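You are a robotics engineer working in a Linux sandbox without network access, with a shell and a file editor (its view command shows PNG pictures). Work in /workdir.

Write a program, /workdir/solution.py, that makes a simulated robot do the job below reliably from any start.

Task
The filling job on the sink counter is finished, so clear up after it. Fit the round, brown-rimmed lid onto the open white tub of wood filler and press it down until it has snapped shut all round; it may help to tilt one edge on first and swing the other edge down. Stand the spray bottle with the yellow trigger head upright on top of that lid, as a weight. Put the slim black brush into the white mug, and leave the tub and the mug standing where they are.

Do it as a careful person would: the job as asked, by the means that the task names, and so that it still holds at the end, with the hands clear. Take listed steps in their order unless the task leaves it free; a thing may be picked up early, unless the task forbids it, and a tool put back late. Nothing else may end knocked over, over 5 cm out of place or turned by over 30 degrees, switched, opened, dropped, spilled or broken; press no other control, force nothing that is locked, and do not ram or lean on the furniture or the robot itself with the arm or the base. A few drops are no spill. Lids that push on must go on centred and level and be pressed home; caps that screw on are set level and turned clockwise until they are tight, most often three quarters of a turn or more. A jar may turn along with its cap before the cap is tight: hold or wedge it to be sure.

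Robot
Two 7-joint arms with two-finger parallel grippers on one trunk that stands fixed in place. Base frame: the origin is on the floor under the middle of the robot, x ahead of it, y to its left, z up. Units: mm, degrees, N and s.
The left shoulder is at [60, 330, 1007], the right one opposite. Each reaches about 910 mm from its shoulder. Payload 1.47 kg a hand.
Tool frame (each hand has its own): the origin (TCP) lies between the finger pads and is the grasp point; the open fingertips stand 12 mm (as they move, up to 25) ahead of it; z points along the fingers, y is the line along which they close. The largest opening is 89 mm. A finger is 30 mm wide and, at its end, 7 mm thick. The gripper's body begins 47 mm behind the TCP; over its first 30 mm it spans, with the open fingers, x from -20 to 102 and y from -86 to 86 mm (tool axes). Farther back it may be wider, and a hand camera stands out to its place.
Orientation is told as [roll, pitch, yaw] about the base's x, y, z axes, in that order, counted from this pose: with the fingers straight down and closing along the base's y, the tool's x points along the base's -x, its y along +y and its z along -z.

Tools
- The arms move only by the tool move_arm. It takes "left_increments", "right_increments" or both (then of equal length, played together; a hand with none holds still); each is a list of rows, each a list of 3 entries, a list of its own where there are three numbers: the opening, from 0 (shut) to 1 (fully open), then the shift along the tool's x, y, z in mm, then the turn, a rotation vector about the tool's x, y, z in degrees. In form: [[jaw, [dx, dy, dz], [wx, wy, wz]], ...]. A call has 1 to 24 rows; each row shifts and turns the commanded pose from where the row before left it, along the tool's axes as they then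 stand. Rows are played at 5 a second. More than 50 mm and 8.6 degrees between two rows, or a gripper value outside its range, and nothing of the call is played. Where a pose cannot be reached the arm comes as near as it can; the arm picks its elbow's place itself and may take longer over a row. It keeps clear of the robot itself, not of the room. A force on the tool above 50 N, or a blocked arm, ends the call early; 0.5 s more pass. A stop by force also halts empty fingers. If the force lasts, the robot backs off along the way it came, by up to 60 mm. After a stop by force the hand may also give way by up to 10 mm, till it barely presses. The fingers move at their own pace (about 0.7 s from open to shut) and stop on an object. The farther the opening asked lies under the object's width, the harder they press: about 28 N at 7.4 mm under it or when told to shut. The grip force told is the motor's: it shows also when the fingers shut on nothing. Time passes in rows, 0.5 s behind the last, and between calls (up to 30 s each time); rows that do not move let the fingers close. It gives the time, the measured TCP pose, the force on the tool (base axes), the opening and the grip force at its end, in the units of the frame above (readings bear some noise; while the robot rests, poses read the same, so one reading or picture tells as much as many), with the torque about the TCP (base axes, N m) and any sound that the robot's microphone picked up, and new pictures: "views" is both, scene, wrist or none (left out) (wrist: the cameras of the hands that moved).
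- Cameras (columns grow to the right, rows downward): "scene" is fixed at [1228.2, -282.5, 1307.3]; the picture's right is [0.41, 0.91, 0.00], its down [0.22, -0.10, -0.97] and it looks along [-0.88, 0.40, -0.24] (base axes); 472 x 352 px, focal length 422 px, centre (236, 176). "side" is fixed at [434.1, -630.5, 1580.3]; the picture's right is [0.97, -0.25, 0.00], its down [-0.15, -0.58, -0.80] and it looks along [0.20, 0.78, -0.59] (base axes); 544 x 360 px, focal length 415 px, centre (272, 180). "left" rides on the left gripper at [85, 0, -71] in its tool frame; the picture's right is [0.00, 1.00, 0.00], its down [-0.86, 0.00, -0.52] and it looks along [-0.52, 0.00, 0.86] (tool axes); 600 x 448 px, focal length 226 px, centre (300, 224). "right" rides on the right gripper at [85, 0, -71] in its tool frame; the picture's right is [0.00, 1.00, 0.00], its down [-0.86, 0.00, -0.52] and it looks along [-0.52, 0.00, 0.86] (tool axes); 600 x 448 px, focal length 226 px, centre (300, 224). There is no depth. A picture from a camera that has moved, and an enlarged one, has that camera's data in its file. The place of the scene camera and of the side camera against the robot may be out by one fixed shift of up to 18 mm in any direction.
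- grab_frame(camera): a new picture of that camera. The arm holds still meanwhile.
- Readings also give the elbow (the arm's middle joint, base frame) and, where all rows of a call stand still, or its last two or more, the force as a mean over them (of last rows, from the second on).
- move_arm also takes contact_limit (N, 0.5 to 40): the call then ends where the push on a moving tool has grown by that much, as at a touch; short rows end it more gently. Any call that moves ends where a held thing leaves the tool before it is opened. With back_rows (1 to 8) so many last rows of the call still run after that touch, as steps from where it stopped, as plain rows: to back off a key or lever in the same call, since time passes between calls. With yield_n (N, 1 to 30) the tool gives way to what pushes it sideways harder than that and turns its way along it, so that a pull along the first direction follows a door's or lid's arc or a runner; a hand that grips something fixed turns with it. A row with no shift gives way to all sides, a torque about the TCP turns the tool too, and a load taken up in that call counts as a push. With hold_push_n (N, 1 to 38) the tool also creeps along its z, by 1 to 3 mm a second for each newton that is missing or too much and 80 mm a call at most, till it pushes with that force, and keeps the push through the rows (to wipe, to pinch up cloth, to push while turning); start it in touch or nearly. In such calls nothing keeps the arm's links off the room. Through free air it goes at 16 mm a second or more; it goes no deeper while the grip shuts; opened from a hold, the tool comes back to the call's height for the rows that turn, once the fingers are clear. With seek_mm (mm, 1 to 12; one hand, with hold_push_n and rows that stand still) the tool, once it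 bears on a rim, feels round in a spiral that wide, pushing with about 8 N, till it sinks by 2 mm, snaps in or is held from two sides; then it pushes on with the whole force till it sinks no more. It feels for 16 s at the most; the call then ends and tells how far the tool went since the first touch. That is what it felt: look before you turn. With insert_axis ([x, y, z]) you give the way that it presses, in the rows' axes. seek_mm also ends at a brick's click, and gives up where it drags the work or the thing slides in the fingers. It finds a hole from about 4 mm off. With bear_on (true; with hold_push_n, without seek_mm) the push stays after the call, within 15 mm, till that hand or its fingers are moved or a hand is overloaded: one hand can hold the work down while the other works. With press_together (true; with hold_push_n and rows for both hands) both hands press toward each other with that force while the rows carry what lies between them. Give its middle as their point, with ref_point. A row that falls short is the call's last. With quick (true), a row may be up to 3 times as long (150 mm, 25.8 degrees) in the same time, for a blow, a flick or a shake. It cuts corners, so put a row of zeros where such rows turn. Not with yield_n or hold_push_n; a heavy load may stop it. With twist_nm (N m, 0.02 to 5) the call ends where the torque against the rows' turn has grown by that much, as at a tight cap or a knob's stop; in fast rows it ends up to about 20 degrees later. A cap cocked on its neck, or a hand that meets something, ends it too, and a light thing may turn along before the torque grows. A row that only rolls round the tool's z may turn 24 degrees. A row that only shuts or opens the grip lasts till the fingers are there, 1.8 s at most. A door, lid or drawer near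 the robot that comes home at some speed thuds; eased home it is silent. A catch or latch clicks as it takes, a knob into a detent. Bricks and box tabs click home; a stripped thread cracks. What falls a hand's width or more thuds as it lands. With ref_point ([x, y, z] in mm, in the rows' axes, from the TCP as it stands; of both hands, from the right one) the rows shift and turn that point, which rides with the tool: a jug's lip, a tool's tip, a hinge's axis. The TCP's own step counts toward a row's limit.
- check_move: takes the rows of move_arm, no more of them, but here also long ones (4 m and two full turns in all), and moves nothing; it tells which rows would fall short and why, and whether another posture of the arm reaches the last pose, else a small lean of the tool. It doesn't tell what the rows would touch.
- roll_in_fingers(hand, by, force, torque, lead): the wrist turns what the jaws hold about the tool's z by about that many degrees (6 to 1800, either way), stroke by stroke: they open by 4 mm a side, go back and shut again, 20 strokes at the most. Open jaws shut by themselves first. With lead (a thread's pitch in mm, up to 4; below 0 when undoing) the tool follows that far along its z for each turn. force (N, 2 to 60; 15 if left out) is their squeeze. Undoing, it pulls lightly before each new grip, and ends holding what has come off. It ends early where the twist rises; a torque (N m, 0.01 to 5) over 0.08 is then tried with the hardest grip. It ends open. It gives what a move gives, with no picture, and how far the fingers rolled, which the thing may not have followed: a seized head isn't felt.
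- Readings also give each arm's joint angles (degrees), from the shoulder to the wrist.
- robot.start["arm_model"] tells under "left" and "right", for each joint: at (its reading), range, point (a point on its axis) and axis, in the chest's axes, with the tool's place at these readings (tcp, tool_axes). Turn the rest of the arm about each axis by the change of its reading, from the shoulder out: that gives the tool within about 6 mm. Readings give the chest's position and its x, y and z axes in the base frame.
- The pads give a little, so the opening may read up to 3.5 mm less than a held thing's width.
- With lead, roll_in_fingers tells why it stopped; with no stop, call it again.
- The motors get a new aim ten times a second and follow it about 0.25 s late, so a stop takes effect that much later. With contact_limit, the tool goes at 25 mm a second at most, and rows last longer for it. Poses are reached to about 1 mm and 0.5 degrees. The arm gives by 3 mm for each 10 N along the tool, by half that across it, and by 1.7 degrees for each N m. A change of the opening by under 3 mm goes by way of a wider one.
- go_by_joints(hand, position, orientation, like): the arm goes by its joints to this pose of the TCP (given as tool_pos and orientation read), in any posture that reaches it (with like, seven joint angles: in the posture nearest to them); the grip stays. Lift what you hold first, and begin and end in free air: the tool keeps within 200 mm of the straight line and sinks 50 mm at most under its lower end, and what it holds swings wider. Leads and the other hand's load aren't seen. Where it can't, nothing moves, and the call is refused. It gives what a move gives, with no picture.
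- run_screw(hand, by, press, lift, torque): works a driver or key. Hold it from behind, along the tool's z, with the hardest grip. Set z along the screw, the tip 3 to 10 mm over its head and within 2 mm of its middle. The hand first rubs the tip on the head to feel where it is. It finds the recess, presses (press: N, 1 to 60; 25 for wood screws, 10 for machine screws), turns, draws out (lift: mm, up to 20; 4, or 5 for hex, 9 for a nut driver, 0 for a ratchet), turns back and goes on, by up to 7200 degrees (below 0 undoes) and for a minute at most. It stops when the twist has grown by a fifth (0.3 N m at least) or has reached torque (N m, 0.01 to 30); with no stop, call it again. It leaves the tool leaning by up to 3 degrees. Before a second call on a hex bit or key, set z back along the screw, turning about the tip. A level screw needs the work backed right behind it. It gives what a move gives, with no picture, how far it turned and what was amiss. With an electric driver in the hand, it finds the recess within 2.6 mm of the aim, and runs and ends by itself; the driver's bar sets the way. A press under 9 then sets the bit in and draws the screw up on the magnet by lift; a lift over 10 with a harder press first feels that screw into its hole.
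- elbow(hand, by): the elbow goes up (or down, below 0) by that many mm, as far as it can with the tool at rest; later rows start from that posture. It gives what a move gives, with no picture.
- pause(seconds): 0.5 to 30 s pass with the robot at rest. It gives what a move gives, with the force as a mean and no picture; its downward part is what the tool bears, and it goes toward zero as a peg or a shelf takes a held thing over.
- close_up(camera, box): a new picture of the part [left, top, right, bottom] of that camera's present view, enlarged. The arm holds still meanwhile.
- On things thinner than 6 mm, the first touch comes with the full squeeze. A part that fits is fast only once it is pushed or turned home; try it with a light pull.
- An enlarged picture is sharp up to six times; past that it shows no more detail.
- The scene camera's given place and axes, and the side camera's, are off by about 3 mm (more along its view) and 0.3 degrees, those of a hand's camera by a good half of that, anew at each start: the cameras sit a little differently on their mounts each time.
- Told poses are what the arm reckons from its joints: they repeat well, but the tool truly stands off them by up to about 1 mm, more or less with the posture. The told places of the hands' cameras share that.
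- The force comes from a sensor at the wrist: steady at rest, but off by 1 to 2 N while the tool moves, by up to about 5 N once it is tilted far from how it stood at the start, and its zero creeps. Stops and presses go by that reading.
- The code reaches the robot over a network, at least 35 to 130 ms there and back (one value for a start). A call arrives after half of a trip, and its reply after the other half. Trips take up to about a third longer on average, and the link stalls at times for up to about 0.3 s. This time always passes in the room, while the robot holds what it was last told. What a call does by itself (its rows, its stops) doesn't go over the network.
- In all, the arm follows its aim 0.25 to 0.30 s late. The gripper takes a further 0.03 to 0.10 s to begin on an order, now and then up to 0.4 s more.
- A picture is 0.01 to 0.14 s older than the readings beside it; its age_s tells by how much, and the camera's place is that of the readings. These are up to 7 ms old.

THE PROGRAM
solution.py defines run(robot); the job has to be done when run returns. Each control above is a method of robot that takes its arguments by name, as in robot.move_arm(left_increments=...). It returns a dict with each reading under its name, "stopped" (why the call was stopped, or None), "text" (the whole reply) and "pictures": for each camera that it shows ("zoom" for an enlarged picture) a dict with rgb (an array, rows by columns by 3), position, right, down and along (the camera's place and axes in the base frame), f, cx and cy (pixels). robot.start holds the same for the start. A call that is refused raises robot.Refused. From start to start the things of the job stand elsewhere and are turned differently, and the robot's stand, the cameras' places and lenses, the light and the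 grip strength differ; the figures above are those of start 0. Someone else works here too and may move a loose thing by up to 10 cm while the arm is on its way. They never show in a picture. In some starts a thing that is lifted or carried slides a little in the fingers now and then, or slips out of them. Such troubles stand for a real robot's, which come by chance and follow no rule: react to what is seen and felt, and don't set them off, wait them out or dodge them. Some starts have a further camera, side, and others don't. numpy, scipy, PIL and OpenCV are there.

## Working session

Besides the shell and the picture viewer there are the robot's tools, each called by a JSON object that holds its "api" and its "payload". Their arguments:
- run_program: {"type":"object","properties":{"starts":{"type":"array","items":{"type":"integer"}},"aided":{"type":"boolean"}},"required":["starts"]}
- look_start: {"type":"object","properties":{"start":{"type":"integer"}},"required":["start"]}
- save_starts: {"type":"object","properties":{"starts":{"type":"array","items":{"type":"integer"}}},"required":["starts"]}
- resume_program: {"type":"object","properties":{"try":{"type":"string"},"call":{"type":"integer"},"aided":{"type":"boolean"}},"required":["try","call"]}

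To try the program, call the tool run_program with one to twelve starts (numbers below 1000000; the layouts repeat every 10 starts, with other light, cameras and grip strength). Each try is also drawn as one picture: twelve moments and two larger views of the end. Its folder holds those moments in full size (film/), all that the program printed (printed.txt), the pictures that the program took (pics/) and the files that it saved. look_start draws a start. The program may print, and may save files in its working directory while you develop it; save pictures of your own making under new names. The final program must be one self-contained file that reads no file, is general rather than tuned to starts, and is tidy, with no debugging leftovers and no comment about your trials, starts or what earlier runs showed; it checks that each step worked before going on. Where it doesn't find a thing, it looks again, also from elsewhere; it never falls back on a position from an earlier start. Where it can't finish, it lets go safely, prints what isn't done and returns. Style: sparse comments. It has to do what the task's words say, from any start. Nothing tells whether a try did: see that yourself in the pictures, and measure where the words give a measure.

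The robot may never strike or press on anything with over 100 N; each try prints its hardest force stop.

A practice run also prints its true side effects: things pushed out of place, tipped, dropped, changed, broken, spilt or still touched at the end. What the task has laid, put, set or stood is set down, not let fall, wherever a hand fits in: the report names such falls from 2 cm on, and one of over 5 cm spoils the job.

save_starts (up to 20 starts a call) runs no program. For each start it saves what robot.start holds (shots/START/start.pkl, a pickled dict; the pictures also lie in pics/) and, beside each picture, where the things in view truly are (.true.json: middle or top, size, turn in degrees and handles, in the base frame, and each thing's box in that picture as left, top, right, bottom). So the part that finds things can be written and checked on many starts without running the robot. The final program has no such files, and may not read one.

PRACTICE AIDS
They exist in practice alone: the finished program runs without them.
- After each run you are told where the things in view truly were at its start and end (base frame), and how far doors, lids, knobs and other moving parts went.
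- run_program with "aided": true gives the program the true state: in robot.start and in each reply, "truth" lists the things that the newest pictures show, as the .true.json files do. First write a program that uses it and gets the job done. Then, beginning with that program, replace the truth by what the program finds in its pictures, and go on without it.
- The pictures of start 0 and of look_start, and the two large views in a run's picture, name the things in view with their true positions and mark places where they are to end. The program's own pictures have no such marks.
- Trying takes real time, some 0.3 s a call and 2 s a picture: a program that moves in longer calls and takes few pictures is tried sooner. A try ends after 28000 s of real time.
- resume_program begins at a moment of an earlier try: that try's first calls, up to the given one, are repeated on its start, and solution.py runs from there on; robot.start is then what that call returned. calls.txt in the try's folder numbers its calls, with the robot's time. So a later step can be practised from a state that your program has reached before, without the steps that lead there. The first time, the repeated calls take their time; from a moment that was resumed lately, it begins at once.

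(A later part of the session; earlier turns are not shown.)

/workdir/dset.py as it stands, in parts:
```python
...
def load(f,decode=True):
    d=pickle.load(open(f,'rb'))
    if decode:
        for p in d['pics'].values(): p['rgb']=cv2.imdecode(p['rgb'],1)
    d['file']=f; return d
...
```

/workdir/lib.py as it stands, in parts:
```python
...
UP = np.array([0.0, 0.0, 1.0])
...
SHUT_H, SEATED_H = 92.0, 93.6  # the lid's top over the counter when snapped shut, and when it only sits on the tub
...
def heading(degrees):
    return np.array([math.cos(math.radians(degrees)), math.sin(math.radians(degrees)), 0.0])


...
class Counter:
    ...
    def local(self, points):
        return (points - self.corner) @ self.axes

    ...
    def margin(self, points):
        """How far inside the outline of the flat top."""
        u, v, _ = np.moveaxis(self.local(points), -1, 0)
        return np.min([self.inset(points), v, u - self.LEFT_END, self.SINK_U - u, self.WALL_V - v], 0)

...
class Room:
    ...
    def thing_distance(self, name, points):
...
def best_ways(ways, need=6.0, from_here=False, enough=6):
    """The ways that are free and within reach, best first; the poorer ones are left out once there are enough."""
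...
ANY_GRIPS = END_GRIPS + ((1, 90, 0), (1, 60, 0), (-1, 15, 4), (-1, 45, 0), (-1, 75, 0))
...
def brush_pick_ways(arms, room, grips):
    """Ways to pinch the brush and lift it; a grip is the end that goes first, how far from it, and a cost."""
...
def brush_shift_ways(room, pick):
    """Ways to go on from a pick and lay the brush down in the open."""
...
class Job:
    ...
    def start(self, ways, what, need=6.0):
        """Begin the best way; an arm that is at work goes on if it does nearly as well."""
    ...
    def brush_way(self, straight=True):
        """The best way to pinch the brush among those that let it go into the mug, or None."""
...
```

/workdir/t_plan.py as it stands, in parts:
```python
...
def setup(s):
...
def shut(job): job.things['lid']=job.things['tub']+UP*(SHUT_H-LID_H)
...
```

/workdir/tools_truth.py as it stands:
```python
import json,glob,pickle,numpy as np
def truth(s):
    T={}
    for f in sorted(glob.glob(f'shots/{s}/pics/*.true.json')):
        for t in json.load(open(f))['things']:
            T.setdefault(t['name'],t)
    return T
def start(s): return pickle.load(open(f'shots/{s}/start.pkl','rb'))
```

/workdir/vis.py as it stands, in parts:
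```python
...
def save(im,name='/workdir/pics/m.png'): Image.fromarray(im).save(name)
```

{"api": "run_program", "payload": {"starts": [110,111,112,113,114,115,116,117,118,119]}}

```text
start 110: the program ran to its end; ended at 431 s after 486 calls; force stops 0; side effects: none; picture: runs/054_start110/film.png
truly, at the start (base frame, mm): wood filler tub middle [685.0, -110.0, 990.0], turned 163.0 degrees; spray bottle of green cleaner middle [663.0, 207.0, 1064.0], turned -45.0 degrees; lid middle [581.0, -213.0, 950.0], turned -45.0 degrees; black detail brush middle [638.0, 60.0, 949.0], turned -123.0 degrees; enamel mug middle [768.0, 24.0, 985.0], turned -45.0 degrees; spray trigger middle [642.0, 228.0, 1196.0], turned to -0.0 degrees (shut 0.0, open 18.0); spray head middle [657.0, 213.0, 1100.0], turned -45.0 degrees
truly, at the end (base frame, mm): wood filler tub middle [685.0, -103.0, 990.0], turned 163.0 degrees; spray bottle of green cleaner middle [685.0, -99.0, 1157.0], turned -48.0 degrees; lid middle [685.0, -103.0, 1033.0], turned -47.0 degrees; black detail brush middle [700.0, 98.0, 949.0], turned -121.0 degrees; enamel mug middle [768.0, 24.0, 985.0], turned -45.0 degrees; spray trigger middle [666.0, -77.0, 1289.0], turned to -0.0 degrees (shut 0.0, open 18.0); spray head middle [680.0, -93.0, 1193.0], turned -48.0 degrees
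truly, parts that move: spray trigger turns from 0 (shut) to 18 (open) degrees: -0 at the start, -0 to -0 on the way, -0 at the end; swing spout turns from -35 (shut) to 70 (open) degrees: 0 at the start, 0 to 0 on the way, 0 at the end; hot tap turns from 0 (shut) to 85 (open) degrees: 0 at the start, 0 to 0 on the way, 0 at the end; cold tap turns from 0 (shut) to 85 (open) degrees: 0 at the start, 0 to 0 on the way, 0 at the end
the brush did not come between the fingers
there is no way to take the brush
there is no way to take the brush
there is no way to take the brush
there is no way to take the brush
there is no way to take the brush
there is no way to take the brush
there is no way to take the brush
Done: shutting the tub.
Done: standing the bottle on the lid.
Not done: putting the brush into the mug.

start 111: the program ran to its end; ended at 383 s after 353 calls; force stops 0; side effects: none; picture: runs/054_start111/film.png
truly, at the start (base frame, mm): wood filler tub middle [685.0, -175.0, 990.0], turned -144.0 degrees; spray bottle of green cleaner middle [617.0, 182.0, 1064.0], turned -45.0 degrees; lid middle [535.0, -238.0, 950.0], turned -45.0 degrees; black detail brush middle [571.0, -26.0, 949.0], turned 65.0 degrees; enamel mug middle [723.0, -1.0, 985.0], turned -45.0 degrees; spray trigger middle [597.0, 202.0, 1196.0], turned to -0.0 degrees (shut 0.0, open 18.0); spray head middle [612.0, 187.0, 1100.0], turned -45.0 degrees
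truly, at the end (base frame, mm): wood filler tub middle [681.0, -172.0, 990.0], turned -143.0 degrees; spray bottle of green cleaner middle [684.0, -170.0, 1157.0], turned -34.0 degrees; lid middle [681.0, -172.0, 1033.0], turned -45.0 degrees; black detail brush middle [730.0, 14.0, 1005.0], turned 166.0 degrees; enamel mug middle [722.0, -1.0, 985.0], turned -45.0 degrees; spray trigger middle [660.0, -154.0, 1289.0], turned to -0.0 degrees (shut 0.0, open 18.0); spray head middle [677.0, -166.0, 1193.0], turned -34.0 degrees
truly, parts that move: spray trigger turns from 0 (shut) to 18 (open) degrees: -0 at the start, -0 to -0 on the way, -0 at the end; swing spout turns from -35 (shut) to 70 (open) degrees: 0 at the start, 0 to 0 on the way, 0 at the end; hot tap turns from 0 (shut) to 85 (open) degrees: 0 at the start, 0 to 0 on the way, 0 at the end; cold tap turns from 0 (shut) to 85 (open) degrees: 0 at the start, 0 to 0 on the way, 0 at the end
Done: shutting the tub.
Done: standing the bottle on the lid.
Done: putting the brush into the mug.

start 112: the program ran to its end; ended at 384 s after 344 calls; force stops 0; side effects: none; picture: runs/054_start112/film.png
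truly, at the start (base frame, mm): wood filler tub middle [664.0, -128.0, 990.0], turned 20.0 degrees; spray bottle of green cleaner middle [611.0, 188.0, 1064.0], turned -45.0 degrees; lid middle [529.0, -232.0, 950.0], turned -45.0 degrees; black detail brush middle [567.0, 45.0, 949.0], turned 87.0 degrees; enamel mug middle [716.0, 5.0, 985.0], turned -45.0 degrees; spray trigger middle [590.0, 209.0, 1196.0], turned to -0.0 degrees (shut 0.0, open 18.0); spray head middle [606.0, 194.0, 1100.0], turned -45.0 degrees
truly, at the end (base frame, mm): wood filler tub middle [662.0, -126.0, 990.0], turned 21.0 degrees; spray bottle of green cleaner middle [664.0, -126.0, 1157.0], turned -54.0 degrees; lid middle [662.0, -126.0, 1033.0], turned -48.0 degrees; black detail brush middle [723.0, 25.0, 1005.0], turned -179.0 degrees; enamel mug middle [716.0, 5.0, 985.0], turned -45.0 degrees; spray trigger middle [647.0, -103.0, 1289.0], turned to -0.0 degrees (shut 0.0, open 18.0); spray head middle [659.0, -120.0, 1193.0], turned -54.0 degrees
truly, parts that move: spray trigger turns from 0 (shut) to 18 (open) degrees: -0 at the start, -0 to -0 on the way, -0 at the end; swing spout turns from -35 (shut) to 70 (open) degrees: 0 at the start, 0 to 0 on the way, 0 at the end; hot tap turns from 0 (shut) to 85 (open) degrees: 0 at the start, 0 to 0 on the way, 0 at the end; cold tap turns from 0 (shut) to 85 (open) degrees: 0 at the start, 0 to 0 on the way, 0 at the end
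Done: shutting the tub.
Done: standing the bottle on the lid.
Done: putting the brush into the mug.

start 113: the program ran to its end; ended at 534 s after 534 calls; force stops 0; side effects: none; picture: runs/054_start113/film.png
truly, at the start (base frame, mm): wood filler tub middle [624.0, -172.0, 990.0], turned 120.0 degrees; spray bottle of green cleaner middle [572.0, 175.0, 1064.0], turned -45.0 degrees; lid middle [490.0, -245.0, 950.0], turned -45.0 degrees; black detail brush middle [549.0, 35.0, 949.0], turned -92.0 degrees; enamel mug middle [740.0, -36.0, 985.0], turned 87.0 degrees; spray trigger middle [552.0, 195.0, 1196.0], turned to -0.0 degrees (shut 0.0, open 18.0); spray head middle [567.0, 180.0, 1100.0], turned -45.0 degrees
truly, at the end (base frame, mm): wood filler tub middle [619.0, -170.0, 990.0], turned 120.0 degrees; spray bottle of green cleaner middle [617.0, -169.0, 1158.0], turned -12.0 degrees; lid middle [619.0, -170.0, 1034.0], turned -46.0 degrees; black detail brush middle [755.0, -51.0, 1004.0], turned 170.0 degrees; enamel mug middle [740.0, -36.0, 985.0], turned 87.0 degrees; spray trigger middle [589.0, -163.0, 1290.0], turned to -0.0 degrees (shut 0.0, open 18.0); spray head middle [610.0, -168.0, 1195.0], turned -12.0 degrees
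truly, parts that move: spray trigger turns from 0 (shut) to 18 (open) degrees: -0 at the start, -0 to -0 on the way, -0 at the end; swing spout turns from -35 (shut) to 70 (open) degrees: 0 at the start, 0 to 0 on the way, 0 at the end; hot tap turns from 0 (shut) to 85 (open) degrees: 0 at the start, 0 to 0 on the way, 0 at the end; cold tap turns from 0 (shut) to 85 (open) degrees: 0 at the start, 0 to 0 on the way, 0 at the end
the bottle has slid in the fingers
the bottle has slid in the fingers
Done: shutting the tub.
Done: standing the bottle on the lid.
Done: putting the brush into the mug.

start 114: the program ran to its end; ended at 428 s after 395 calls; force stops 0; side effects: none; picture: runs/054_start114/film.png
truly, at the start (base frame, mm): wood filler tub middle [420.0, -569.0, 990.0], turned -90.0 degrees; spray bottle of green cleaner middle [615.0, -320.0, 1064.0], turned -90.0 degrees; lid middle [260.0, -559.0, 950.0], turned -90.0 degrees; black detail brush middle [438.0, -374.0, 949.0], turned 101.0 degrees; enamel mug middle [560.0, -524.0, 985.0], turned -90.0 degrees; spray head middle [615.0, -313.0, 1100.0], turned -90.0 degrees; spray trigger middle [615.0, -291.0, 1196.0], turned to -0.0 degrees (shut 0.0, open 18.0)
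truly, at the end (base frame, mm): wood filler tub middle [420.0, -569.0, 990.0], turned -90.0 degrees; spray bottle of green cleaner middle [421.0, -569.0, 1158.0], turned -86.0 degrees; lid middle [420.0, -569.0, 1034.0], turned -90.0 degrees; black detail brush middle [544.0, -520.0, 1001.0], turned -142.0 degrees; enamel mug middle [561.0, -524.0, 985.0], turned -90.0 degrees; spray trigger middle [419.0, -540.0, 1290.0], turned to -0.0 degrees (shut 0.0, open 18.0); spray head middle [420.0, -561.0, 1195.0], turned -86.0 degrees
truly, parts that move: spray trigger turns from 0 (shut) to 18 (open) degrees: -0 at the start, -0 to -0 on the way, -0 at the end; swing spout turns from -35 (shut) to 70 (open) degrees: 0 at the start, 0 to 0 on the way, 0 at the end; hot tap turns from 0 (shut) to 85 (open) degrees: 0 at the start, 0 to 0 on the way, 0 at the end; cold tap turns from 0 (shut) to 85 (open) degrees: 0 at the start, 0 to 0 on the way, 0 at the end
the brush did not come between the fingers
Done: shutting the tub.
Done: standing the bottle on the lid.
Done: putting the brush into the mug.

start 115: the program ran to its end; ended at 368 s after 320 calls; force stops 0; side effects: none; picture: runs/054_start115/film.png
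truly, at the start (base frame, mm): wood filler tub middle [662.0, -139.0, 990.0], turned -45.0 degrees; spray bottle of green cleaner middle [624.0, 175.0, 1064.0], turned -45.0 degrees; lid middle [542.0, -245.0, 950.0], turned -45.0 degrees; black detail brush middle [548.0, 50.0, 949.0], turned -175.0 degrees; enamel mug middle [768.0, -23.0, 985.0], turned 89.0 degrees; spray trigger middle [604.0, 195.0, 1196.0], turned to -0.0 degrees (shut 0.0, open 18.0); spray head middle [619.0, 180.0, 1100.0], turned -45.0 degrees
truly, at the end (base frame, mm): wood filler tub middle [662.0, -138.0, 990.0], turned -45.0 degrees; spray bottle of green cleaner middle [662.0, -134.0, 1157.0], turned -48.0 degrees; lid middle [662.0, -138.0, 1033.0], turned -47.0 degrees; black detail brush middle [782.0, -45.0, 1004.0], turned 142.0 degrees; enamel mug middle [768.0, -23.0, 985.0], turned 89.0 degrees; spray trigger middle [643.0, -113.0, 1289.0], turned to -0.0 degrees (shut 0.0, open 18.0); spray head middle [657.0, -129.0, 1193.0], turned -48.0 degrees
truly, parts that move: spray trigger turns from 0 (shut) to 18 (open) degrees: -0 at the start, -0 to -0 on the way, -0 at the end; swing spout turns from -35 (shut) to 70 (open) degrees: 0 at the start, 0 to 0 on the way, 0 at the end; hot tap turns from 0 (shut) to 85 (open) degrees: 0 at the start, 0 to 0 on the way, 0 at the end; cold tap turns from 0 (shut) to 85 (open) degrees: 0 at the start, 0 to 0 on the way, 0 at the end
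Done: shutting the tub.
Done: standing the bottle on the lid.
Done: putting the brush into the mug.

start 116: the program ran to its end; ended at 405 s after 390 calls; force stops 0; side effects: none; picture: runs/054_start116/film.png
truly, at the start (base frame, mm): wood filler tub middle [654.0, -139.0, 990.0], turned -31.0 degrees; spray bottle of green cleaner middle [630.0, 169.0, 1064.0], turned -45.0 degrees; lid middle [546.0, -249.0, 950.0], turned -45.0 degrees; black detail brush middle [584.0, -13.0, 949.0], turned 62.0 degrees; enamel mug middle [771.0, -32.0, 985.0], turned 100.0 degrees; spray trigger middle [610.0, 189.0, 1196.0], turned to -0.0 degrees (shut 0.0, open 18.0); spray head middle [625.0, 174.0, 1100.0], turned -45.0 degrees
truly, at the end (base frame, mm): wood filler tub middle [652.0, -141.0, 990.0], turned -30.0 degrees; spray bottle of green cleaner middle [652.0, -139.0, 1157.0], turned -54.0 degrees; lid middle [652.0, -141.0, 1033.0], turned -47.0 degrees; black detail brush middle [799.0, -54.0, 1010.0], turned 152.0 degrees; enamel mug middle [771.0, -32.0, 985.0], turned 100.0 degrees; spray trigger middle [635.0, -115.0, 1289.0], turned to -0.0 degrees (shut 0.0, open 18.0); spray head middle [647.0, -133.0, 1193.0], turned -54.0 degrees
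truly, parts that move: spray trigger turns from 0 (shut) to 18 (open) degrees: -0 at the start, -0 to -0 on the way, -0 at the end; swing spout turns from -35 (shut) to 70 (open) degrees: 0 at the start, 0 to 0 on the way, 0 at the end; hot tap turns from 0 (shut) to 85 (open) degrees: 0 at the start, 0 to 0 on the way, 0 at the end; cold tap turns from 0 (shut) to 85 (open) degrees: 0 at the start, 0 to 0 on the way, 0 at the end
Done: shutting the tub.
Done: standing the bottle on the lid.
Done: putting the brush into the mug.

start 117: the program ran to its end; ended at 376 s after 323 calls; force stops 0; side effects: none; picture: runs/054_start117/film.png
truly, at the start (base frame, mm): wood filler tub middle [714.0, -143.0, 990.0], turned 45.0 degrees; spray bottle of green cleaner middle [695.0, 175.0, 1064.0], turned -45.0 degrees; lid middle [613.0, -245.0, 950.0], turned -45.0 degrees; black detail brush middle [658.0, -60.0, 949.0], turned 51.0 degrees; enamel mug middle [774.0, 27.0, 985.0], turned -42.0 degrees; spray trigger middle [675.0, 195.0, 1196.0], turned to -0.0 degrees (shut 0.0, open 18.0); spray head middle [690.0, 180.0, 1100.0], turned -45.0 degrees
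truly, at the end (base frame, mm): wood filler tub middle [713.0, -142.0, 990.0], turned 44.0 degrees; spray bottle of green cleaner middle [715.0, -142.0, 1157.0], turned -43.0 degrees; lid middle [713.0, -142.0, 1033.0], turned -46.0 degrees; black detail brush middle [735.0, 35.0, 1013.0], turned 24.0 degrees; enamel mug middle [776.0, 29.0, 985.0], turned -42.0 degrees; spray trigger middle [694.0, -122.0, 1289.0], turned to -0.0 degrees (shut 0.0, open 18.0); spray head middle [709.0, -137.0, 1193.0], turned -43.0 degrees
truly, parts that move: spray trigger turns from 0 (shut) to 18 (open) degrees: -0 at the start, -0 to -0 on the way, -0 at the end; swing spout turns from -35 (shut) to 70 (open) degrees: 0 at the start, 0 to 0 on the way, 0 at the end; hot tap turns from 0 (shut) to 85 (open) degrees: 0 at the start, 0 to 0 on the way, 0 at the end; cold tap turns from 0 (shut) to 85 (open) degrees: 0 at the start, 0 to 0 on the way, 0 at the end
Done: shutting the tub.
Done: standing the bottle on the lid.
Done: putting the brush into the mug.

start 118: the program ran to its end; ended at 355 s after 328 calls; force stops 0; side effects: none; picture: runs/054_start118/film.png
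truly, at the start (base frame, mm): wood filler tub middle [628.0, -175.0, 990.0], turned -45.0 degrees; spray bottle of green cleaner middle [590.0, 138.0, 1064.0], turned -45.0 degrees; lid middle [508.0, -281.0, 950.0], turned -45.0 degrees; black detail brush middle [563.0, -109.0, 949.0], turned 43.0 degrees; enamel mug middle [695.0, -44.0, 985.0], turned -45.0 degrees; spray trigger middle [570.0, 159.0, 1196.0], turned to -0.0 degrees (shut 0.0, open 18.0); spray head middle [585.0, 143.0, 1100.0], turned -45.0 degrees
truly, at the end (base frame, mm): wood filler tub middle [628.0, -175.0, 990.0], turned -45.0 degrees; spray bottle of green cleaner middle [629.0, -173.0, 1157.0], turned -47.0 degrees; lid middle [628.0, -175.0, 1033.0], turned -47.0 degrees; black detail brush middle [664.0, -18.0, 1016.0], turned -16.0 degrees; enamel mug middle [697.0, -44.0, 985.0], turned -45.0 degrees; spray trigger middle [609.0, -152.0, 1289.0], turned to -0.0 degrees (shut 0.0, open 18.0); spray head middle [624.0, -167.0, 1193.0], turned -47.0 degrees
truly, parts that move: spray trigger turns from 0 (shut) to 18 (open) degrees: -0 at the start, -0 to -0 on the way, -0 at the end; swing spout turns from -35 (shut) to 70 (open) degrees: 0 at the start, 0 to 0 on the way, 0 at the end; hot tap turns from 0 (shut) to 85 (open) degrees: 0 at the start, 0 to 0 on the way, 0 at the end; cold tap turns from 0 (shut) to 85 (open) degrees: 0 at the start, 0 to 0 on the way, 0 at the end
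Done: shutting the tub.
Done: standing the bottle on the lid.
Done: putting the brush into the mug.

start 119: the program ran to its end; ended at 486 s after 472 calls; force stops 0; side effects: none; picture: runs/054_start119/film.png
truly, at the start (base frame, mm): wood filler tub middle [625.0, -143.0, 990.0], turned 166.0 degrees; spray bottle of green cleaner middle [578.0, 181.0, 1064.0], turned -45.0 degrees; lid middle [496.0, -240.0, 950.0], turned -45.0 degrees; black detail brush middle [570.0, 19.0, 949.0], turned 65.0 degrees; enamel mug middle [728.0, 4.0, 985.0], turned 118.0 degrees; spray trigger middle [557.0, 201.0, 1196.0], turned to -0.0 degrees (shut 0.0, open 18.0); spray head middle [572.0, 186.0, 1100.0], turned -45.0 degrees
truly, at the end (base frame, mm): wood filler tub middle [618.0, -138.0, 990.0], turned 166.0 degrees; spray bottle of green cleaner middle [617.0, -138.0, 1157.0], turned -8.0 degrees; lid middle [618.0, -138.0, 1033.0], turned -45.0 degrees; black detail brush middle [748.0, -2.0, 1004.0], turned -154.0 degrees; enamel mug middle [728.0, 4.0, 985.0], turned 118.0 degrees; spray trigger middle [588.0, -134.0, 1289.0], turned to -0.0 degrees (shut 0.0, open 18.0); spray head middle [609.0, -137.0, 1193.0], turned -8.0 degrees
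truly, parts that move: spray trigger turns from 0 (shut) to 18 (open) degrees: -0 at the start, -0 to -0 on the way, -0 at the end; swing spout turns from -35 (shut) to 70 (open) degrees: 0 at the start, 0 to 0 on the way, 0 at the end; hot tap turns from 0 (shut) to 85 (open) degrees: 0 at the start, 0 to 0 on the way, 0 at the end; cold tap turns from 0 (shut) to 85 (open) degrees: 0 at the start, 0 to 0 on the way, 0 at the end
the bottle does not stand on the middle of the lid
Done: shutting the tub.
Done: standing the bottle on the lid.
Done: putting the brush into the mug.
```

```bash
cd /workdir; ls runs/054_start113 runs/054_start113/film; cat calls.py; grep -n -i "snap\|pop\|thud\|click" runs/054_start11[39]/calls.txt | cut -c1-250; head -c 1500 runs/054_start113/calls.txt
```

```text
runs/054_start113:
calls.txt
film
film.png
pics
printed.txt
solution.py

runs/054_start113/film:
00_0s.png
01_49s.png
02_78s.png
03_102s.png
04_134s.png
05_169s.png
06_200s.png
07_248s.png
08_309s.png
09_386s.png
10_451s.png
11_534s.png
import sys,re,glob,os
r=glob.glob('/workdir/runs/'+sys.argv[1])[0]; a,b=int(sys.argv[2]),int(sys.argv[3]); out=[]; last=None
for l in open(r+'/calls.txt'):
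    p=l.split()
    if not p[0].isdigit() or not a<=int(p[0])<=b: continue
    if p[3]=='close_up' and last=='close_up': continue
    last=p[3]; out.append('%s:%.0f%s'%(p[0],float(p[1]),p[3][0]))
print(' '.join(out))
1 2.4 s move_arm
2 4.3 s move_arm
3 4.4 s grab_frame
4 4.5 s grab_frame
5 7.0 s move_arm
6 9.1 s move_arm
7 9.2 s grab_frame
8 9.2 s grab_frame
9 36.9 s go_by_joints
10 38.4 s go_by_joints
11 40.2 s go_by_joints
12 41.8 s go_by_joints
13 43.5 s go_by_joints
14 45.2 s go_by_joints
15 46.9 s go_by_joints
16 48.5 s go_by_joints
17 48.6 s grab_frame
18 48.7 s grab_frame
19 50.5 s close_up
20 50.6 s close_up
21 50.7 s close_up
22 50.8 s close_up
23 51.0 s close_up
24 51.1 s close_up
25 51.2 s close_up
26 51.3 s close_up
27 51.5 s close_up
28 51.6 s close_up
29 51.7 s close_up
30 51.8 s close_up
31 52.1 s close_up
32 52.2 s close_up
33 52.3 s close_up
34 52.4 s close_up
35 52.7 s close_up
36 52.8 s close_up
37 52.9 s close_up
38 53.0 s close_up
39 65.6 s close_up
40 65.7 s close_up
41 65.8 s close_up
42 65.9 s close_up
43 66.3 s close_up
44 66.4 s close_up
45 66.5 s close_up
46 66.6 s close_up
47 66.8 s close_up
48 66.9 s close_up
49 67.0 s close_up
50 67.1 s close_up
51 71.0 s move_arm
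52 72.9 s go_by_joints
53 73.0 s close_up
54 73.1 s close_up
55 73.2 s close_up
56 74.3 s move_arm
57 77.8 s move_arm
58 77.9 s close_up
59 78.0 s close_up
60 78.1 s close_up
61 80.4 s move_arm
62 82.6 s move_arm
63 83.6 s move_arm
64 83.7 s close_up
65 83.8 s close_up
66 83.9 s close_up
67 85.2 s move_arm
68 87.4 s move_arm
69 87.5 s close_up
70 87.5 s close_up
71 87.7 s close_up
72 88.5 s move_arm
73 89.4 s move_arm
74 90.4 s move_arm
75 90.5 s close_up
76 90.5 s close_up
77 90.7 s close_up
78 94.
```

View /workdir/runs/054_start110/film.png

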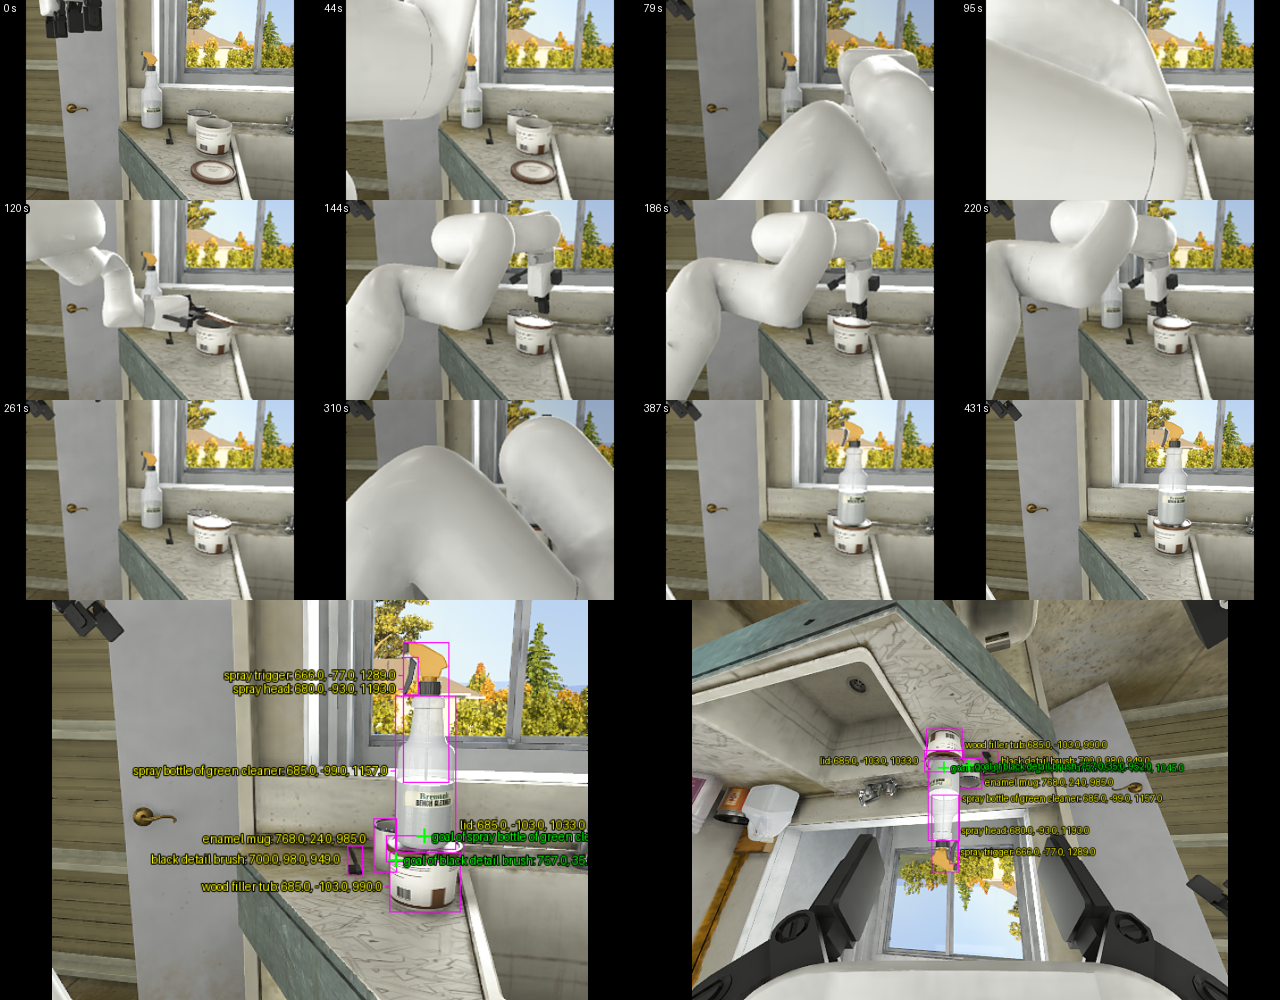

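View /workdir/runs/054_start113/film.png

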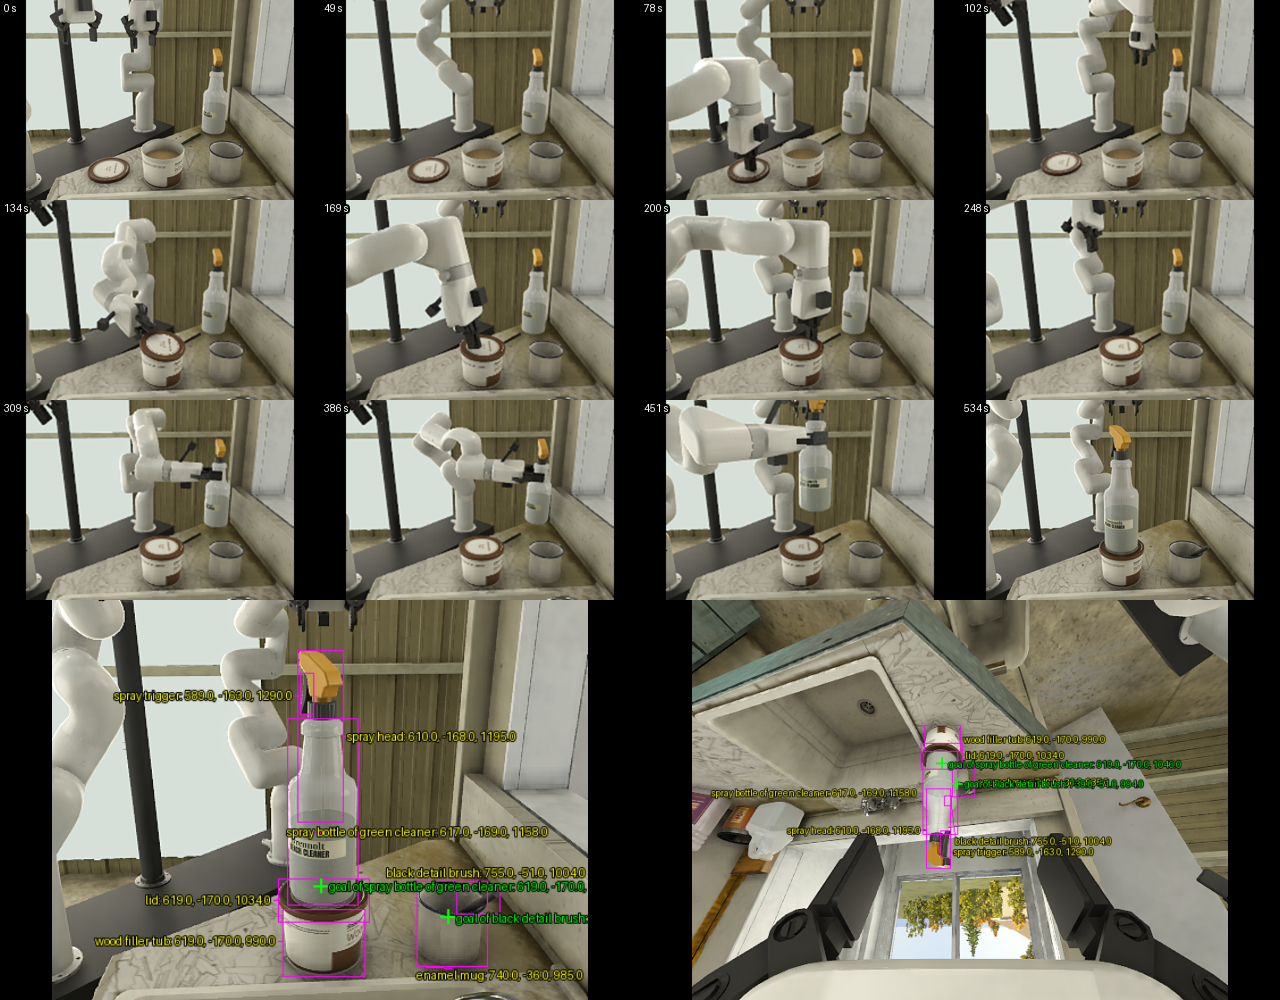

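```bash
cd /workdir && for r in runs/053* runs/051_start6[0-7] runs/03[56]*; do echo $(basename $r) $(grep -E "^>>.* (rim|pressed)|heard" $r/log.txt | sed 's/>> [0-9]*s #[0-9]*//' | tr -s ' ' | tr '\n' ';' | cut -c1-230); done; python - <<'E'
from dset import *
for r in sorted(glob.glob('runs/053*')+glob.glob('runs/03[56]*')):
    seq=[]
    for f in sorted(glob.glob(r+'/look_*.pkl')):
        d=load(f,False); t=d['truth'].get('lid')
        if t and t['centre'][2]>1000 and t['centre'][2]<1040:
            k=(t['centre'][2],tuple(t['foot_top_z']),t['tilt'])
            if not seq or seq[-1]!=k: seq.append(k)
    print(r[5:],seq)
E
```

```text
053_start101 rim [93. 93.2 92.7 93. ]; heard 138 snap; pressed [91.7 92. 91.8 91.8 91.6] snap;
053_start105 rim [93.1 92.6 93.2 92.9]; heard 150 snap; pressed [91.2 91.2 91.4 90.9 91.2] snap;
053_start56 rim [92.8 93. 93.4 93.4]; heard 157 snap; pressed [91.3 91.4 91.3 91.3 91.4] snap;
053_start69 rim [93.5 93.6 93.6 93.6]; heard 145 snap; pressed [90.7 90.7 90.7 90.5 90.8] snap;
053_start70 rim [93.3 97.5 97.9 92.8]; rim [92.6 93. 92.5 93.2]; heard 187 snap; pressed [90.6 90.7 90.6 90.5 90.6] snap;
053_start71 rim [93. 96. 98.2 92.6]; rim [93. 93.4 92.7 92.7]; heard 176 snap; pressed [91.8 91.8 91.7 91.7 91.7] snap;
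053_start72 rim [92.5 92.4 92.4 92.7]; heard 131 snap; pressed [91. 91.2 90.9 90.7 91. ] snap;
053_start73 rim [93.6 93.7 93. 93.3]; heard 136 snap; pressed [92.3 92.6 92.2 92.3 92.3] snap;
053_start74 heard 125 snap; rim [93.5 93.5 93.4 93.5]; pressed [92.8 93. 93. 92.9 93. ] snap;
053_start75 rim [91.6 91.3 92.2 92. ]; heard 138 snap; pressed [90. 90.2 90.1 90.1 90.1] snap;
053_start76 rim [89.5 89.6 90.5 90.3]; heard 149 snap; pressed [88.4 88.1 88.2 88.7 88.4] snap;
053_start77 rim [93.2 93.1 93. 93.2]; heard 142 snap; pressed [92. 92. 91.9 91.8 92. ] snap;
051_start60 rim [92.1 92.8 92.5 93.1]; heard 139 snap; pressed [90.4 90.3 90.5 90.2 90.3] snap;
051_start61 rim [92.7 93. 92.8 92.5]; heard 132 snap; pressed [91.5 91.6 91.4 91.4 91.4] snap;
051_start62 rim [92.1 92.1 92.3 92.5]; heard 148 snap; pressed [90.5 90.6 90.6 90.3 90.5] snap;
051_start63 rim [93.1 97.5 98.1 94.6]; rim [93.1 93.1 92.8 93.1]; heard 187 snap; pressed [92.2 91.9 92. 91.9 92.2] snap;
051_start64 heard 142 snap; rim [93.8 93.9 93.9 93.7]; pressed [93.4 93.4 93.4 93.4 93.4] snap;
051_start65 rim [92.2 92.1 92.3 92.4]; heard 150 snap; pressed [90.5 90.4 90.7 90.5 90.6] snap;
051_start66 rim [91.8 94.3 92.4 92.4]; rim [91.7 91.9 92.5 92.3]; heard 188 snap; pressed [90.6 90.5 90.3 90.4 90.5] snap;
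051_start67 rim [92.7 92.8 93. 93.3]; heard 149 snap; pressed [91.7 91.8 91.8 91.9 91.9] snap;
035_start10 rim [93.5 97.7 98.9 96.2]; rim [94. 94.6 94.5 94.7]; heard 189 snap; pressed [92.4 92.2 92.3 92.1 92.2] [1, 0];
035_start2 rim [91.4 91.3 91.8 91.7]; heard 134 snap; pressed [89.9 90.1 89.8 89.9 89.8] [1, 0]; heard 279 thud; heard 280 thud;
035_start21 rim [92.6 92.4 92.8 92.9]; heard 139 snap; pressed [91.2 90.9 91.1 90.8 90.9] [1, 0];
035_start27 rim [91.2 91.2 91.7 91.9]; heard 139 snap; pressed [89.2 89.1 89.1 89.3 89. ] [1, 0];
035_start36 rim [92.4 92.2 92.3 92.6]; heard 140 snap; pressed [90.9 90.8 90.6 90.7 90.8] [1, 0];
035_start4 heard 141 snap; rim [94.1 94.1 94.1 94.1]; pressed [93.4 93.6 93.3 93.5 93.6] [1, 0];
036_start2
036_start41 rim [92.2 91.9 92.4 92.3]; heard 142 snap; pressed [90.6 90.8 90.8 90.5 90.6] [1, 0];
036_start43 rim [94.2 94.3 94.3 94.3]; heard 130 snap; pressed [92.5 92.8 92.6 92.7 92.6] [1, 0];
036_start44 heard 142 snap; rim [93.7 94. 93.8 93.7]; pressed [93.4 93.3 93.2 93.3 93.5] [1, 0];
036_start45 rim [91.9 91.7 92. 92.3]; heard 143 snap; pressed [90.3 90.5 90.4 90.3 90.5] [1, 0];
036_start48 rim [92.8 92.9 92.3 92. ]; heard 149 snap; pressed [91.1 91.2 91.1 91.2 91.3] [1, 0];
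035_start10 [(1037.0, (1027.0, 1048.0), 4), (1037.0, (1026.0, 1047.0), 4), (1034.0, (1030.0, 1039.0), 0), (1033.0, (1028.0, 1038.0), 0)]
035_start2 [(1034.0, (1030.0, 1039.0), 0), (1033.0, (1028.0, 1038.0), 0)]
035_start21 [(1034.0, (1030.0, 1039.0), 0), (1033.0, (1028.0, 1038.0), 0)]
035_start27 [(1034.0, (1030.0, 1039.0), 0), (1033.0, (1028.0, 1038.0), 0)]
035_start36 [(1037.0, (1027.0, 1046.0), 3), (1033.0, (1028.0, 1038.0), 0)]
035_start4 [(1034.0, (1030.0, 1039.0), 0)]
036_start2 []
036_start41 [(1034.0, (1030.0, 1039.0), 0), (1033.0, (1028.0, 1038.0), 0)]
036_start43 [(1037.0, (1029.0, 1045.0), 3), (1033.0, (1028.0, 1038.0), 0)]
036_start44 [(1034.0, (1030.0, 1039.0), 0)]
036_start45 [(1034.0, (1030.0, 1039.0), 0), (1033.0, (1028.0, 1038.0), 0)]
036_start48 [(1034.0, (1030.0, 1039.0), 0), (1033.0, (1028.0, 1038.0), 0)]
053_start101 [(1037.0, (1029.0, 1044.0), 3), (1033.0, (1028.0, 1038.0), 0)]
053_start105 [(1034.0, (1030.0, 1039.0), 0), (1033.0, (1028.0, 1038.0), 0)]
053_start56 [(1034.0, (1030.0, 1039.0), 0), (1033.0, (1028.0, 1038.0), 0)]
053_start69 [(1034.0, (1030.0, 1039.0), 0), (1033.0, (1028.0, 1038.0), 0)]
053_start70 [(1037.0, (1028.0, 1046.0), 3), (1034.0, (1030.0, 1039.0), 0), (1033.0, (1028.0, 1038.0), 0)]
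053_start71 [(1037.0, (1027.0, 1047.0), 4), (1034.0, (1030.0, 1039.0), 0), (1033.0, (1028.0, 1038.0), 0)]
053_start72 [(1034.0, (1030.0, 1039.0), 0), (1033.0, (1028.0, 1038.0), 0)]
053_start73 [(1034.0, (1030.0, 1039.0), 0), (1033.0, (1028.0, 1038.0), 0)]
053_start74 [(1034.0, (1030.0, 1039.0), 0)]
053_start75 [(1034.0, (1030.0, 1039.0), 0), (1033.0, (1028.0, 1038.0), 0)]
053_start76 [(1037.0, (1027.0, 1047.0), 4), (1033.0, (1028.0, 1038.0), 0)]
053_start77 [(1034.0, (1030.0, 1039.0), 0), (1033.0, (1028.0, 1038.0), 0)]
```

```bash
cd /workdir && grep -B3 -A3 "heard" runs/053_start74/log.txt | cut -c1-150; python calls.py 053_start74 105 160; grep -B2 -A2 "heard" runs/036_start44/log.txt | cut -c1-150;python calls.py 036_start44 120 160; python calls.py 054_start113 100 260; python - <<'E'
from PIL import Image
im=Image.open('/workdir/runs/054_start113/film.png'); a=im.crop((640,720,1280,820)).resize((1600,250),Image.LANCZOS)
im=Image.open('/workdir/runs/054_start111/film.png'); b=im.crop((640,720,1280,820)).resize((1600,250),Image.LANCZOS)
o=Image.new('RGB',(1600,500)); o.paste(a,(0,0)); o.paste(b,(0,250)); o.save('/workdir/pics/m.png')
E
```

```text
  141s #100 L19 held_lid True [   1.3    0.5   59.1    1.3  420.2 -566.5] sc53/53,39/43 ri45/54,80/88 le28/30,12/12 rel err [ 0.3  1.  -0.4] true rel 
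  150s #107 L20 held_lid True [   1.3   -0.2   59.6    1.7  420.  -565.7] sc32/32,34/39 ri49/54,66/86 le20/20,10/10 rel err [ 0.8  0.2 -0.6] true rel 
  165s #119 L21 lid 16 [ 419.4 -569.2 1027.2] moved 4 merit 1.28 sc74/75 ri41/87 le91/100 err [-0.6 -1.2 -2.1] 0.1s
    heard 125  snap
>> 185s #131 rim [93.5 93.5 93.4 93.5]
>> 216s #152 pressed [92.8 93.  93.  92.9 93. ] snap
  219s #157 L22 lid 16 [ 418.6 -568.  1027.2] moved 1 merit 1.62 sc74/74 ri79/100 le90/100 err [-1.4 -0.  -2.1] 0.1s
105:150c 108:152m 109:153m 110:156m 111:157m 112:158m 113:160g 114:162g 115:164g 116:165g 117:165c 120:167m 121:170m 122:171m 123:173m 124:176m 125:177m 126:178m 127:180m 128:181m 129:182m 130:184m 131:185m 132:186m 133:188m 134:189m 135:191m 136:192m 137:194m 138:195m 139:196m 140:198m 141:200m 142:201m 143:203m 144:204m 145:206m 146:207m 147:209m 148:210m 149:212m 150:214m 151:215m 152:216m 153:218g 154:219m 155:220c
  131s #126 L20 held_lid True [  -1.5   -0.8   72.4    2.7  418.2 -566.2] sc78/100,62/100 ri52/66,73/84 le0/0,0/0 si94/100,37/100 rel err [ 0.5  0.6 -
  145s #139 L21 lid 16 [ 419.2 -564.9 1027.2] moved 2 merit 1.62 sc61/74 ri55/87 le91/100 si54/76 err [-0.8  2.1 -2.1] 0.1s
    heard 142  snap
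>> 165s #151 rim [93.7 94.  93.8 93.7]
>> 196s #172 pressed [93.4 93.3 93.2 93.3 93.5] [1, 0]
120:126m 121:128m 122:131m 123:131c 127:133m 128:134m 129:136m 130:137m 131:138m 132:140g 133:142g 134:143g 135:145g 136:145c 140:147m 141:150m 142:151m 143:152m 144:156m 145:156m 146:158m 147:160m 148:160m 149:162m 150:164m 151:165m 152:166m 153:168m 154:169m 155:170m 156:172m 157:174m 158:175m 159:176m 160:178m
100:118c 102:121m 103:121c 107:123m 108:126m 109:128m 110:131m 111:131c 115:132m 116:134m 117:136m 118:138m 119:140g 120:142g 121:143g 122:145g 123:146m 124:148m 125:150g 126:151g 127:151c 131:153m 132:157m 133:157m 134:159m 135:162m 136:162m 137:164m 138:166m 139:167m 140:169m 141:171m 142:172m 143:173m 144:175g 145:177g 146:178g 147:178c 151:181m 152:184m 153:186m 154:186c 166:189g 167:189c 171:191m 172:194m 173:195m 174:197m 175:200m 176:201m 177:202m 178:204m 179:205m 180:207m 181:208m 182:209m 183:210m 184:212m 185:214m 186:215m 187:216m 188:217m 189:219m 190:220m 191:221m 192:222m 193:224m 194:225m 195:227m 196:228m 197:229m 198:231m 199:232m 200:234m 201:235m 202:236m 203:238m 204:239m 205:241m 206:242m 207:243m 208:245m 209:246m 210:248g 211:249g 212:252g 213:253m 214:253c 226:260m 227:262g 228:263g 229:264g 230:266g 231:266c 235:267m 236:269m 237:269c 241:271m 242:271c 246:274m 247:274c 251:275p 252:277m 253:279m 254:280m 255:281p 256:282m 257:284p 258:285m 259:286p 260:287m
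```

View /workdir/pics/m.png

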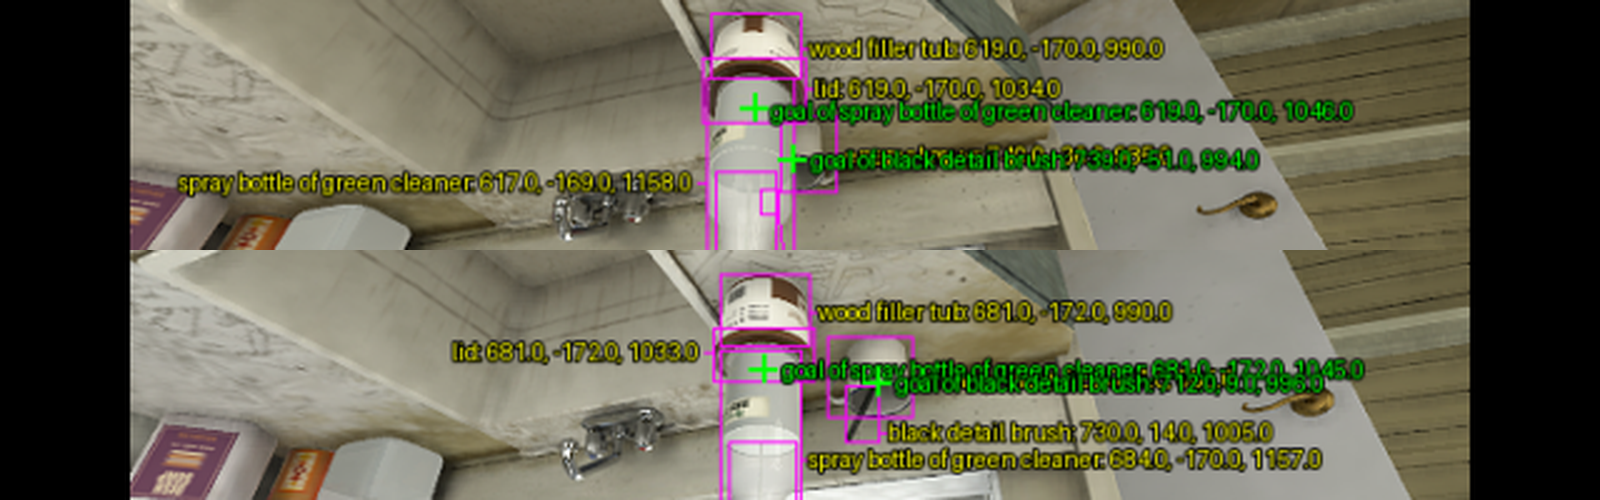

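```bash
cd /workdir && cat t_plan.py; ls shots; python - <<'E'
import pickle,glob,json
S=pickle.load(open('/workdir/shots/0/start.pkl','rb')); print(S.keys())
E
```

```text
from devworld import *
import pickle,json,sys,time,lib
np.set_printoptions(precision=0,suppress=True)
def setup(s):
    S=pickle.load(open('/workdir/shots/%d/start.pkl'%s,'rb')); T={}
    for c in S['pictures']: T.update({t['name']:t for t in json.load(open('/workdir/shots/%d/pics/000_%s.true.json'%(s,c)))['things']})
    r=Fake(S); r.Refused=KeyError
    room,_=make(r,T); job=Job(r); job.room.counter=room.counter; job.things.update(room.things); job.room.brush_axis=room.brush_axis
    job.room.handle=heading(T[NAMES['mug']]['yaw'])
    middle=at(np.mean(list(job.things.values()),0),985)
    for a in job.arms: put(a,best_ways(watch_ways(a,middle),25)[0].posture)
    return job
def put(a,q):
    a.posture=q; p,R=a.chain.forward(q[None])[:2]; a.pos,a.rot=p[0],R[0]; a.aim=(p[0],R[0])
RAD={'lid':58,'tub':56,'mug':47,'bottle':44,'brush':12}
def shuffle(job,name,rng,far=100):
    room=job.room; old=room.things[name]
    for _ in range(500):
        p=old+heading(rng.uniform(0,360))*rng.uniform(40,far); ax=heading(rng.uniform(0,360))
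        pts=p+(np.linspace(-72,72,7)[:,None]*ax if name=='brush' else np.zeros((1,3)))
        if room.counter.margin(pts).min()<RAD[name]+3: continue
        if all((room.thing_distance(k,pts+UP*4).min() if k=='brush' else np.linalg.norm((pts-room.things[k])[:,:2],axis=1).min()-RAD[k])>RAD[name]+3 for k in room.things if k!=name and not(name=='tub' and k=='lid' and room.things['lid'][2]>1000)):
            room.things[name]=p
            if name=='brush': room.brush_axis=ax
            return True
def shut(job): job.things['lid']=job.things['tub']+UP*(SHUT_H-LID_H)
if __name__=='__main__':
  what=sys.argv[1]; n=int(sys.argv[2]); rng=np.random.default_rng(int(sys.argv[3]))
  for s in range(int(sys.argv[4]),int(sys.argv[5])):
    for k in range(n):
        job=setup(s); t0=time.time(); moved=''
        if what=='brush':
            shut(job); job.things['bottle']=job.things['tub']+UP*SHUT_H
            if k: moved=('brush','brush','mug')[k%3]; shuffle(job,moved,rng)
            try:
                w=job.brush_way()
                if not w:
                    moved2=None
                    for pick in best_ways(brush_pick_ways(job.arms,job.room,ANY_GRIPS),5)[:10]:
                        ws=best_ways(brush_shift_ways(job.room,pick),5,enough=1)
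                        if ws: moved2=ws[0].by; break
                    if moved2 is None: raise Failed('no shift %s %s'%(length((job.things['brush']-job.things['mug'])[:2]),job.room.counter.local(job.things['brush']+np.array([[-72],[72]])*job.room.brush_axis)[:,:2].ravel()))
                    print('   shift',moved2); job.things['brush']=job.things['brush']+moved2; w=job.brush_way()
                    if not w: raise Failed('after shift')
                out=(w.arm.hand,w.grip,len(w.stops),round(w.worth),round(angle_between(w.stops[1].pose[1],w.stops[-1].pose[1])))
            except Failed as e: out='FAIL %s'%e
        if what=='bottle':
            if k: moved=('bottle','bottle','tub')[k%3]; shuffle(job,moved,rng)
            shut(job); w=best_ways(bottle_ways(job.arms,job.room,job.things['tub']+UP*SHUT_H),4)
            out=(w[0].arm.hand,len(w),round(w[0].worth),'head',round(azimuth(w[0].stops[1].pose[1][:,2])-job.room.counter.degrees)) if w else 'FAIL'
        if what in('lid','flip'):
            job.room.upturned=what=='flip'
            if k: moved=('lid','tub')[k%2]; shuffle(job,moved,rng)
            try:
                spot=job.pinch_spot(); f=UP*LID_H+job.room.counter.inward*10; a=best_ways(fingertip_ways(job.arms,[job.things['lid']+f,spot+f],['lid'])); d=length(spot-job.things['lid'])
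                job.things['lid']=spot; w=best_ways(lid_ways(job.arms,job.room,spot),3); shut(job); m=job.things['lid']+UP*LID_H
                b=best_ways(fingertip_ways(job.arms,[m,*ring(m,44,4)],['lid','tub']))
                out=(round(d),[(x[0].arm.hand,round(x[0].worth)) if x else 'FAIL' for x in (a,w,b)],w and round(azimuth(w[0].stops[1].pose[1][:,2])-azimuth(job.room.counter.inward)),len(w))
            except Failed as e: out='FAIL %s'%e
        print(s,moved,moved and job.room.counter.local(job.things[moved])[:2],out,'%.0fs'%(time.time()-t0),flush=True)
0
1
10
11
12
13
14
15
16
17
18
19
2
3
4
5
6
7
8
9
dict_keys(['stopped', 'text', 'clock', 'left_tool_pos', 'left_orientation', 'left_ft_force', 'left_moment', 'left_opening', 'left_grasp_force', 'left_joint angles', 'left_elbow', 'right_tool_pos', 'right_orientation', 'right_ft_force', 'right_moment', 'right_opening', 'right_grasp_force', 'right_joint angles', 'right_elbow', 'chest position', 'chest axes', 'pictures', 'arm_model'])
```

```bash
cd /workdir && cat > t_plan2.py <<'E'
from t_plan import *
def cases(s,far=90):
    for b in range(0,360,30):
        job=setup(s); shut(job); job.things['bottle']=job.things['tub']+UP*SHUT_H; room=job.room
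        p=room.things['brush']+heading(b)*far; pts=p+np.linspace(-72,72,7)[:,None]*room.brush_axis
        if room.counter.margin(pts).min()<0 or min(room.thing_distance(k,pts+UP*4).min() for k in ('tub','mug'))<8: continue
        room.things['brush']=p; yield b,job
def plan(job):
    w=job.brush_way()
    if w: return 'ok %s %s'%(w.arm.hand,w.grip)
    for pick in best_ways(brush_pick_ways(job.arms,job.room,ANY_GRIPS),5)[:10]:
        ws=best_ways(brush_shift_ways(job.room,pick),5,enough=1)
        if ws:
            job.things['brush']=job.things['brush']+ws[0].by; w=job.brush_way() or job.brush_way(False)
            return 'shift ok' if w else 'FAIL after shift'
    return 'FAIL no pick'
if __name__=='__main__':
  for s in map(int,sys.argv[1:]):
    for b,job in cases(s):
        t0=time.time(); p=job.things['brush']; print(s,b,p,job.room.counter.local(p)[:2],plan(job),'%.0fs'%(time.time()-t0),flush=True)
E
export OMP_NUM_THREADS=1; (python t_plan2.py 0 1 2 3 4 > o1.txt & python t_plan2.py 5 6 7 8 9 > o2.txt; wait); cat o1.txt o2.txt | grep -v " ok [lr]"; cat o1.txt o2.txt | wc -l
```

```text
0 30 [724. 104. 950.] [-97. 503.] FAIL no pick 3s
0 270 [646. -31. 950.] [-56. 353.] FAIL no pick 3s
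2 0 [650.  42. 950.] [-112.  456.] FAIL no pick 3s
6 0 [666. -13. 950.] [-56. 427.] shift ok 7s
9 0 [652.  19. 950.] [-89. 442.] shift ok 5s
73
```

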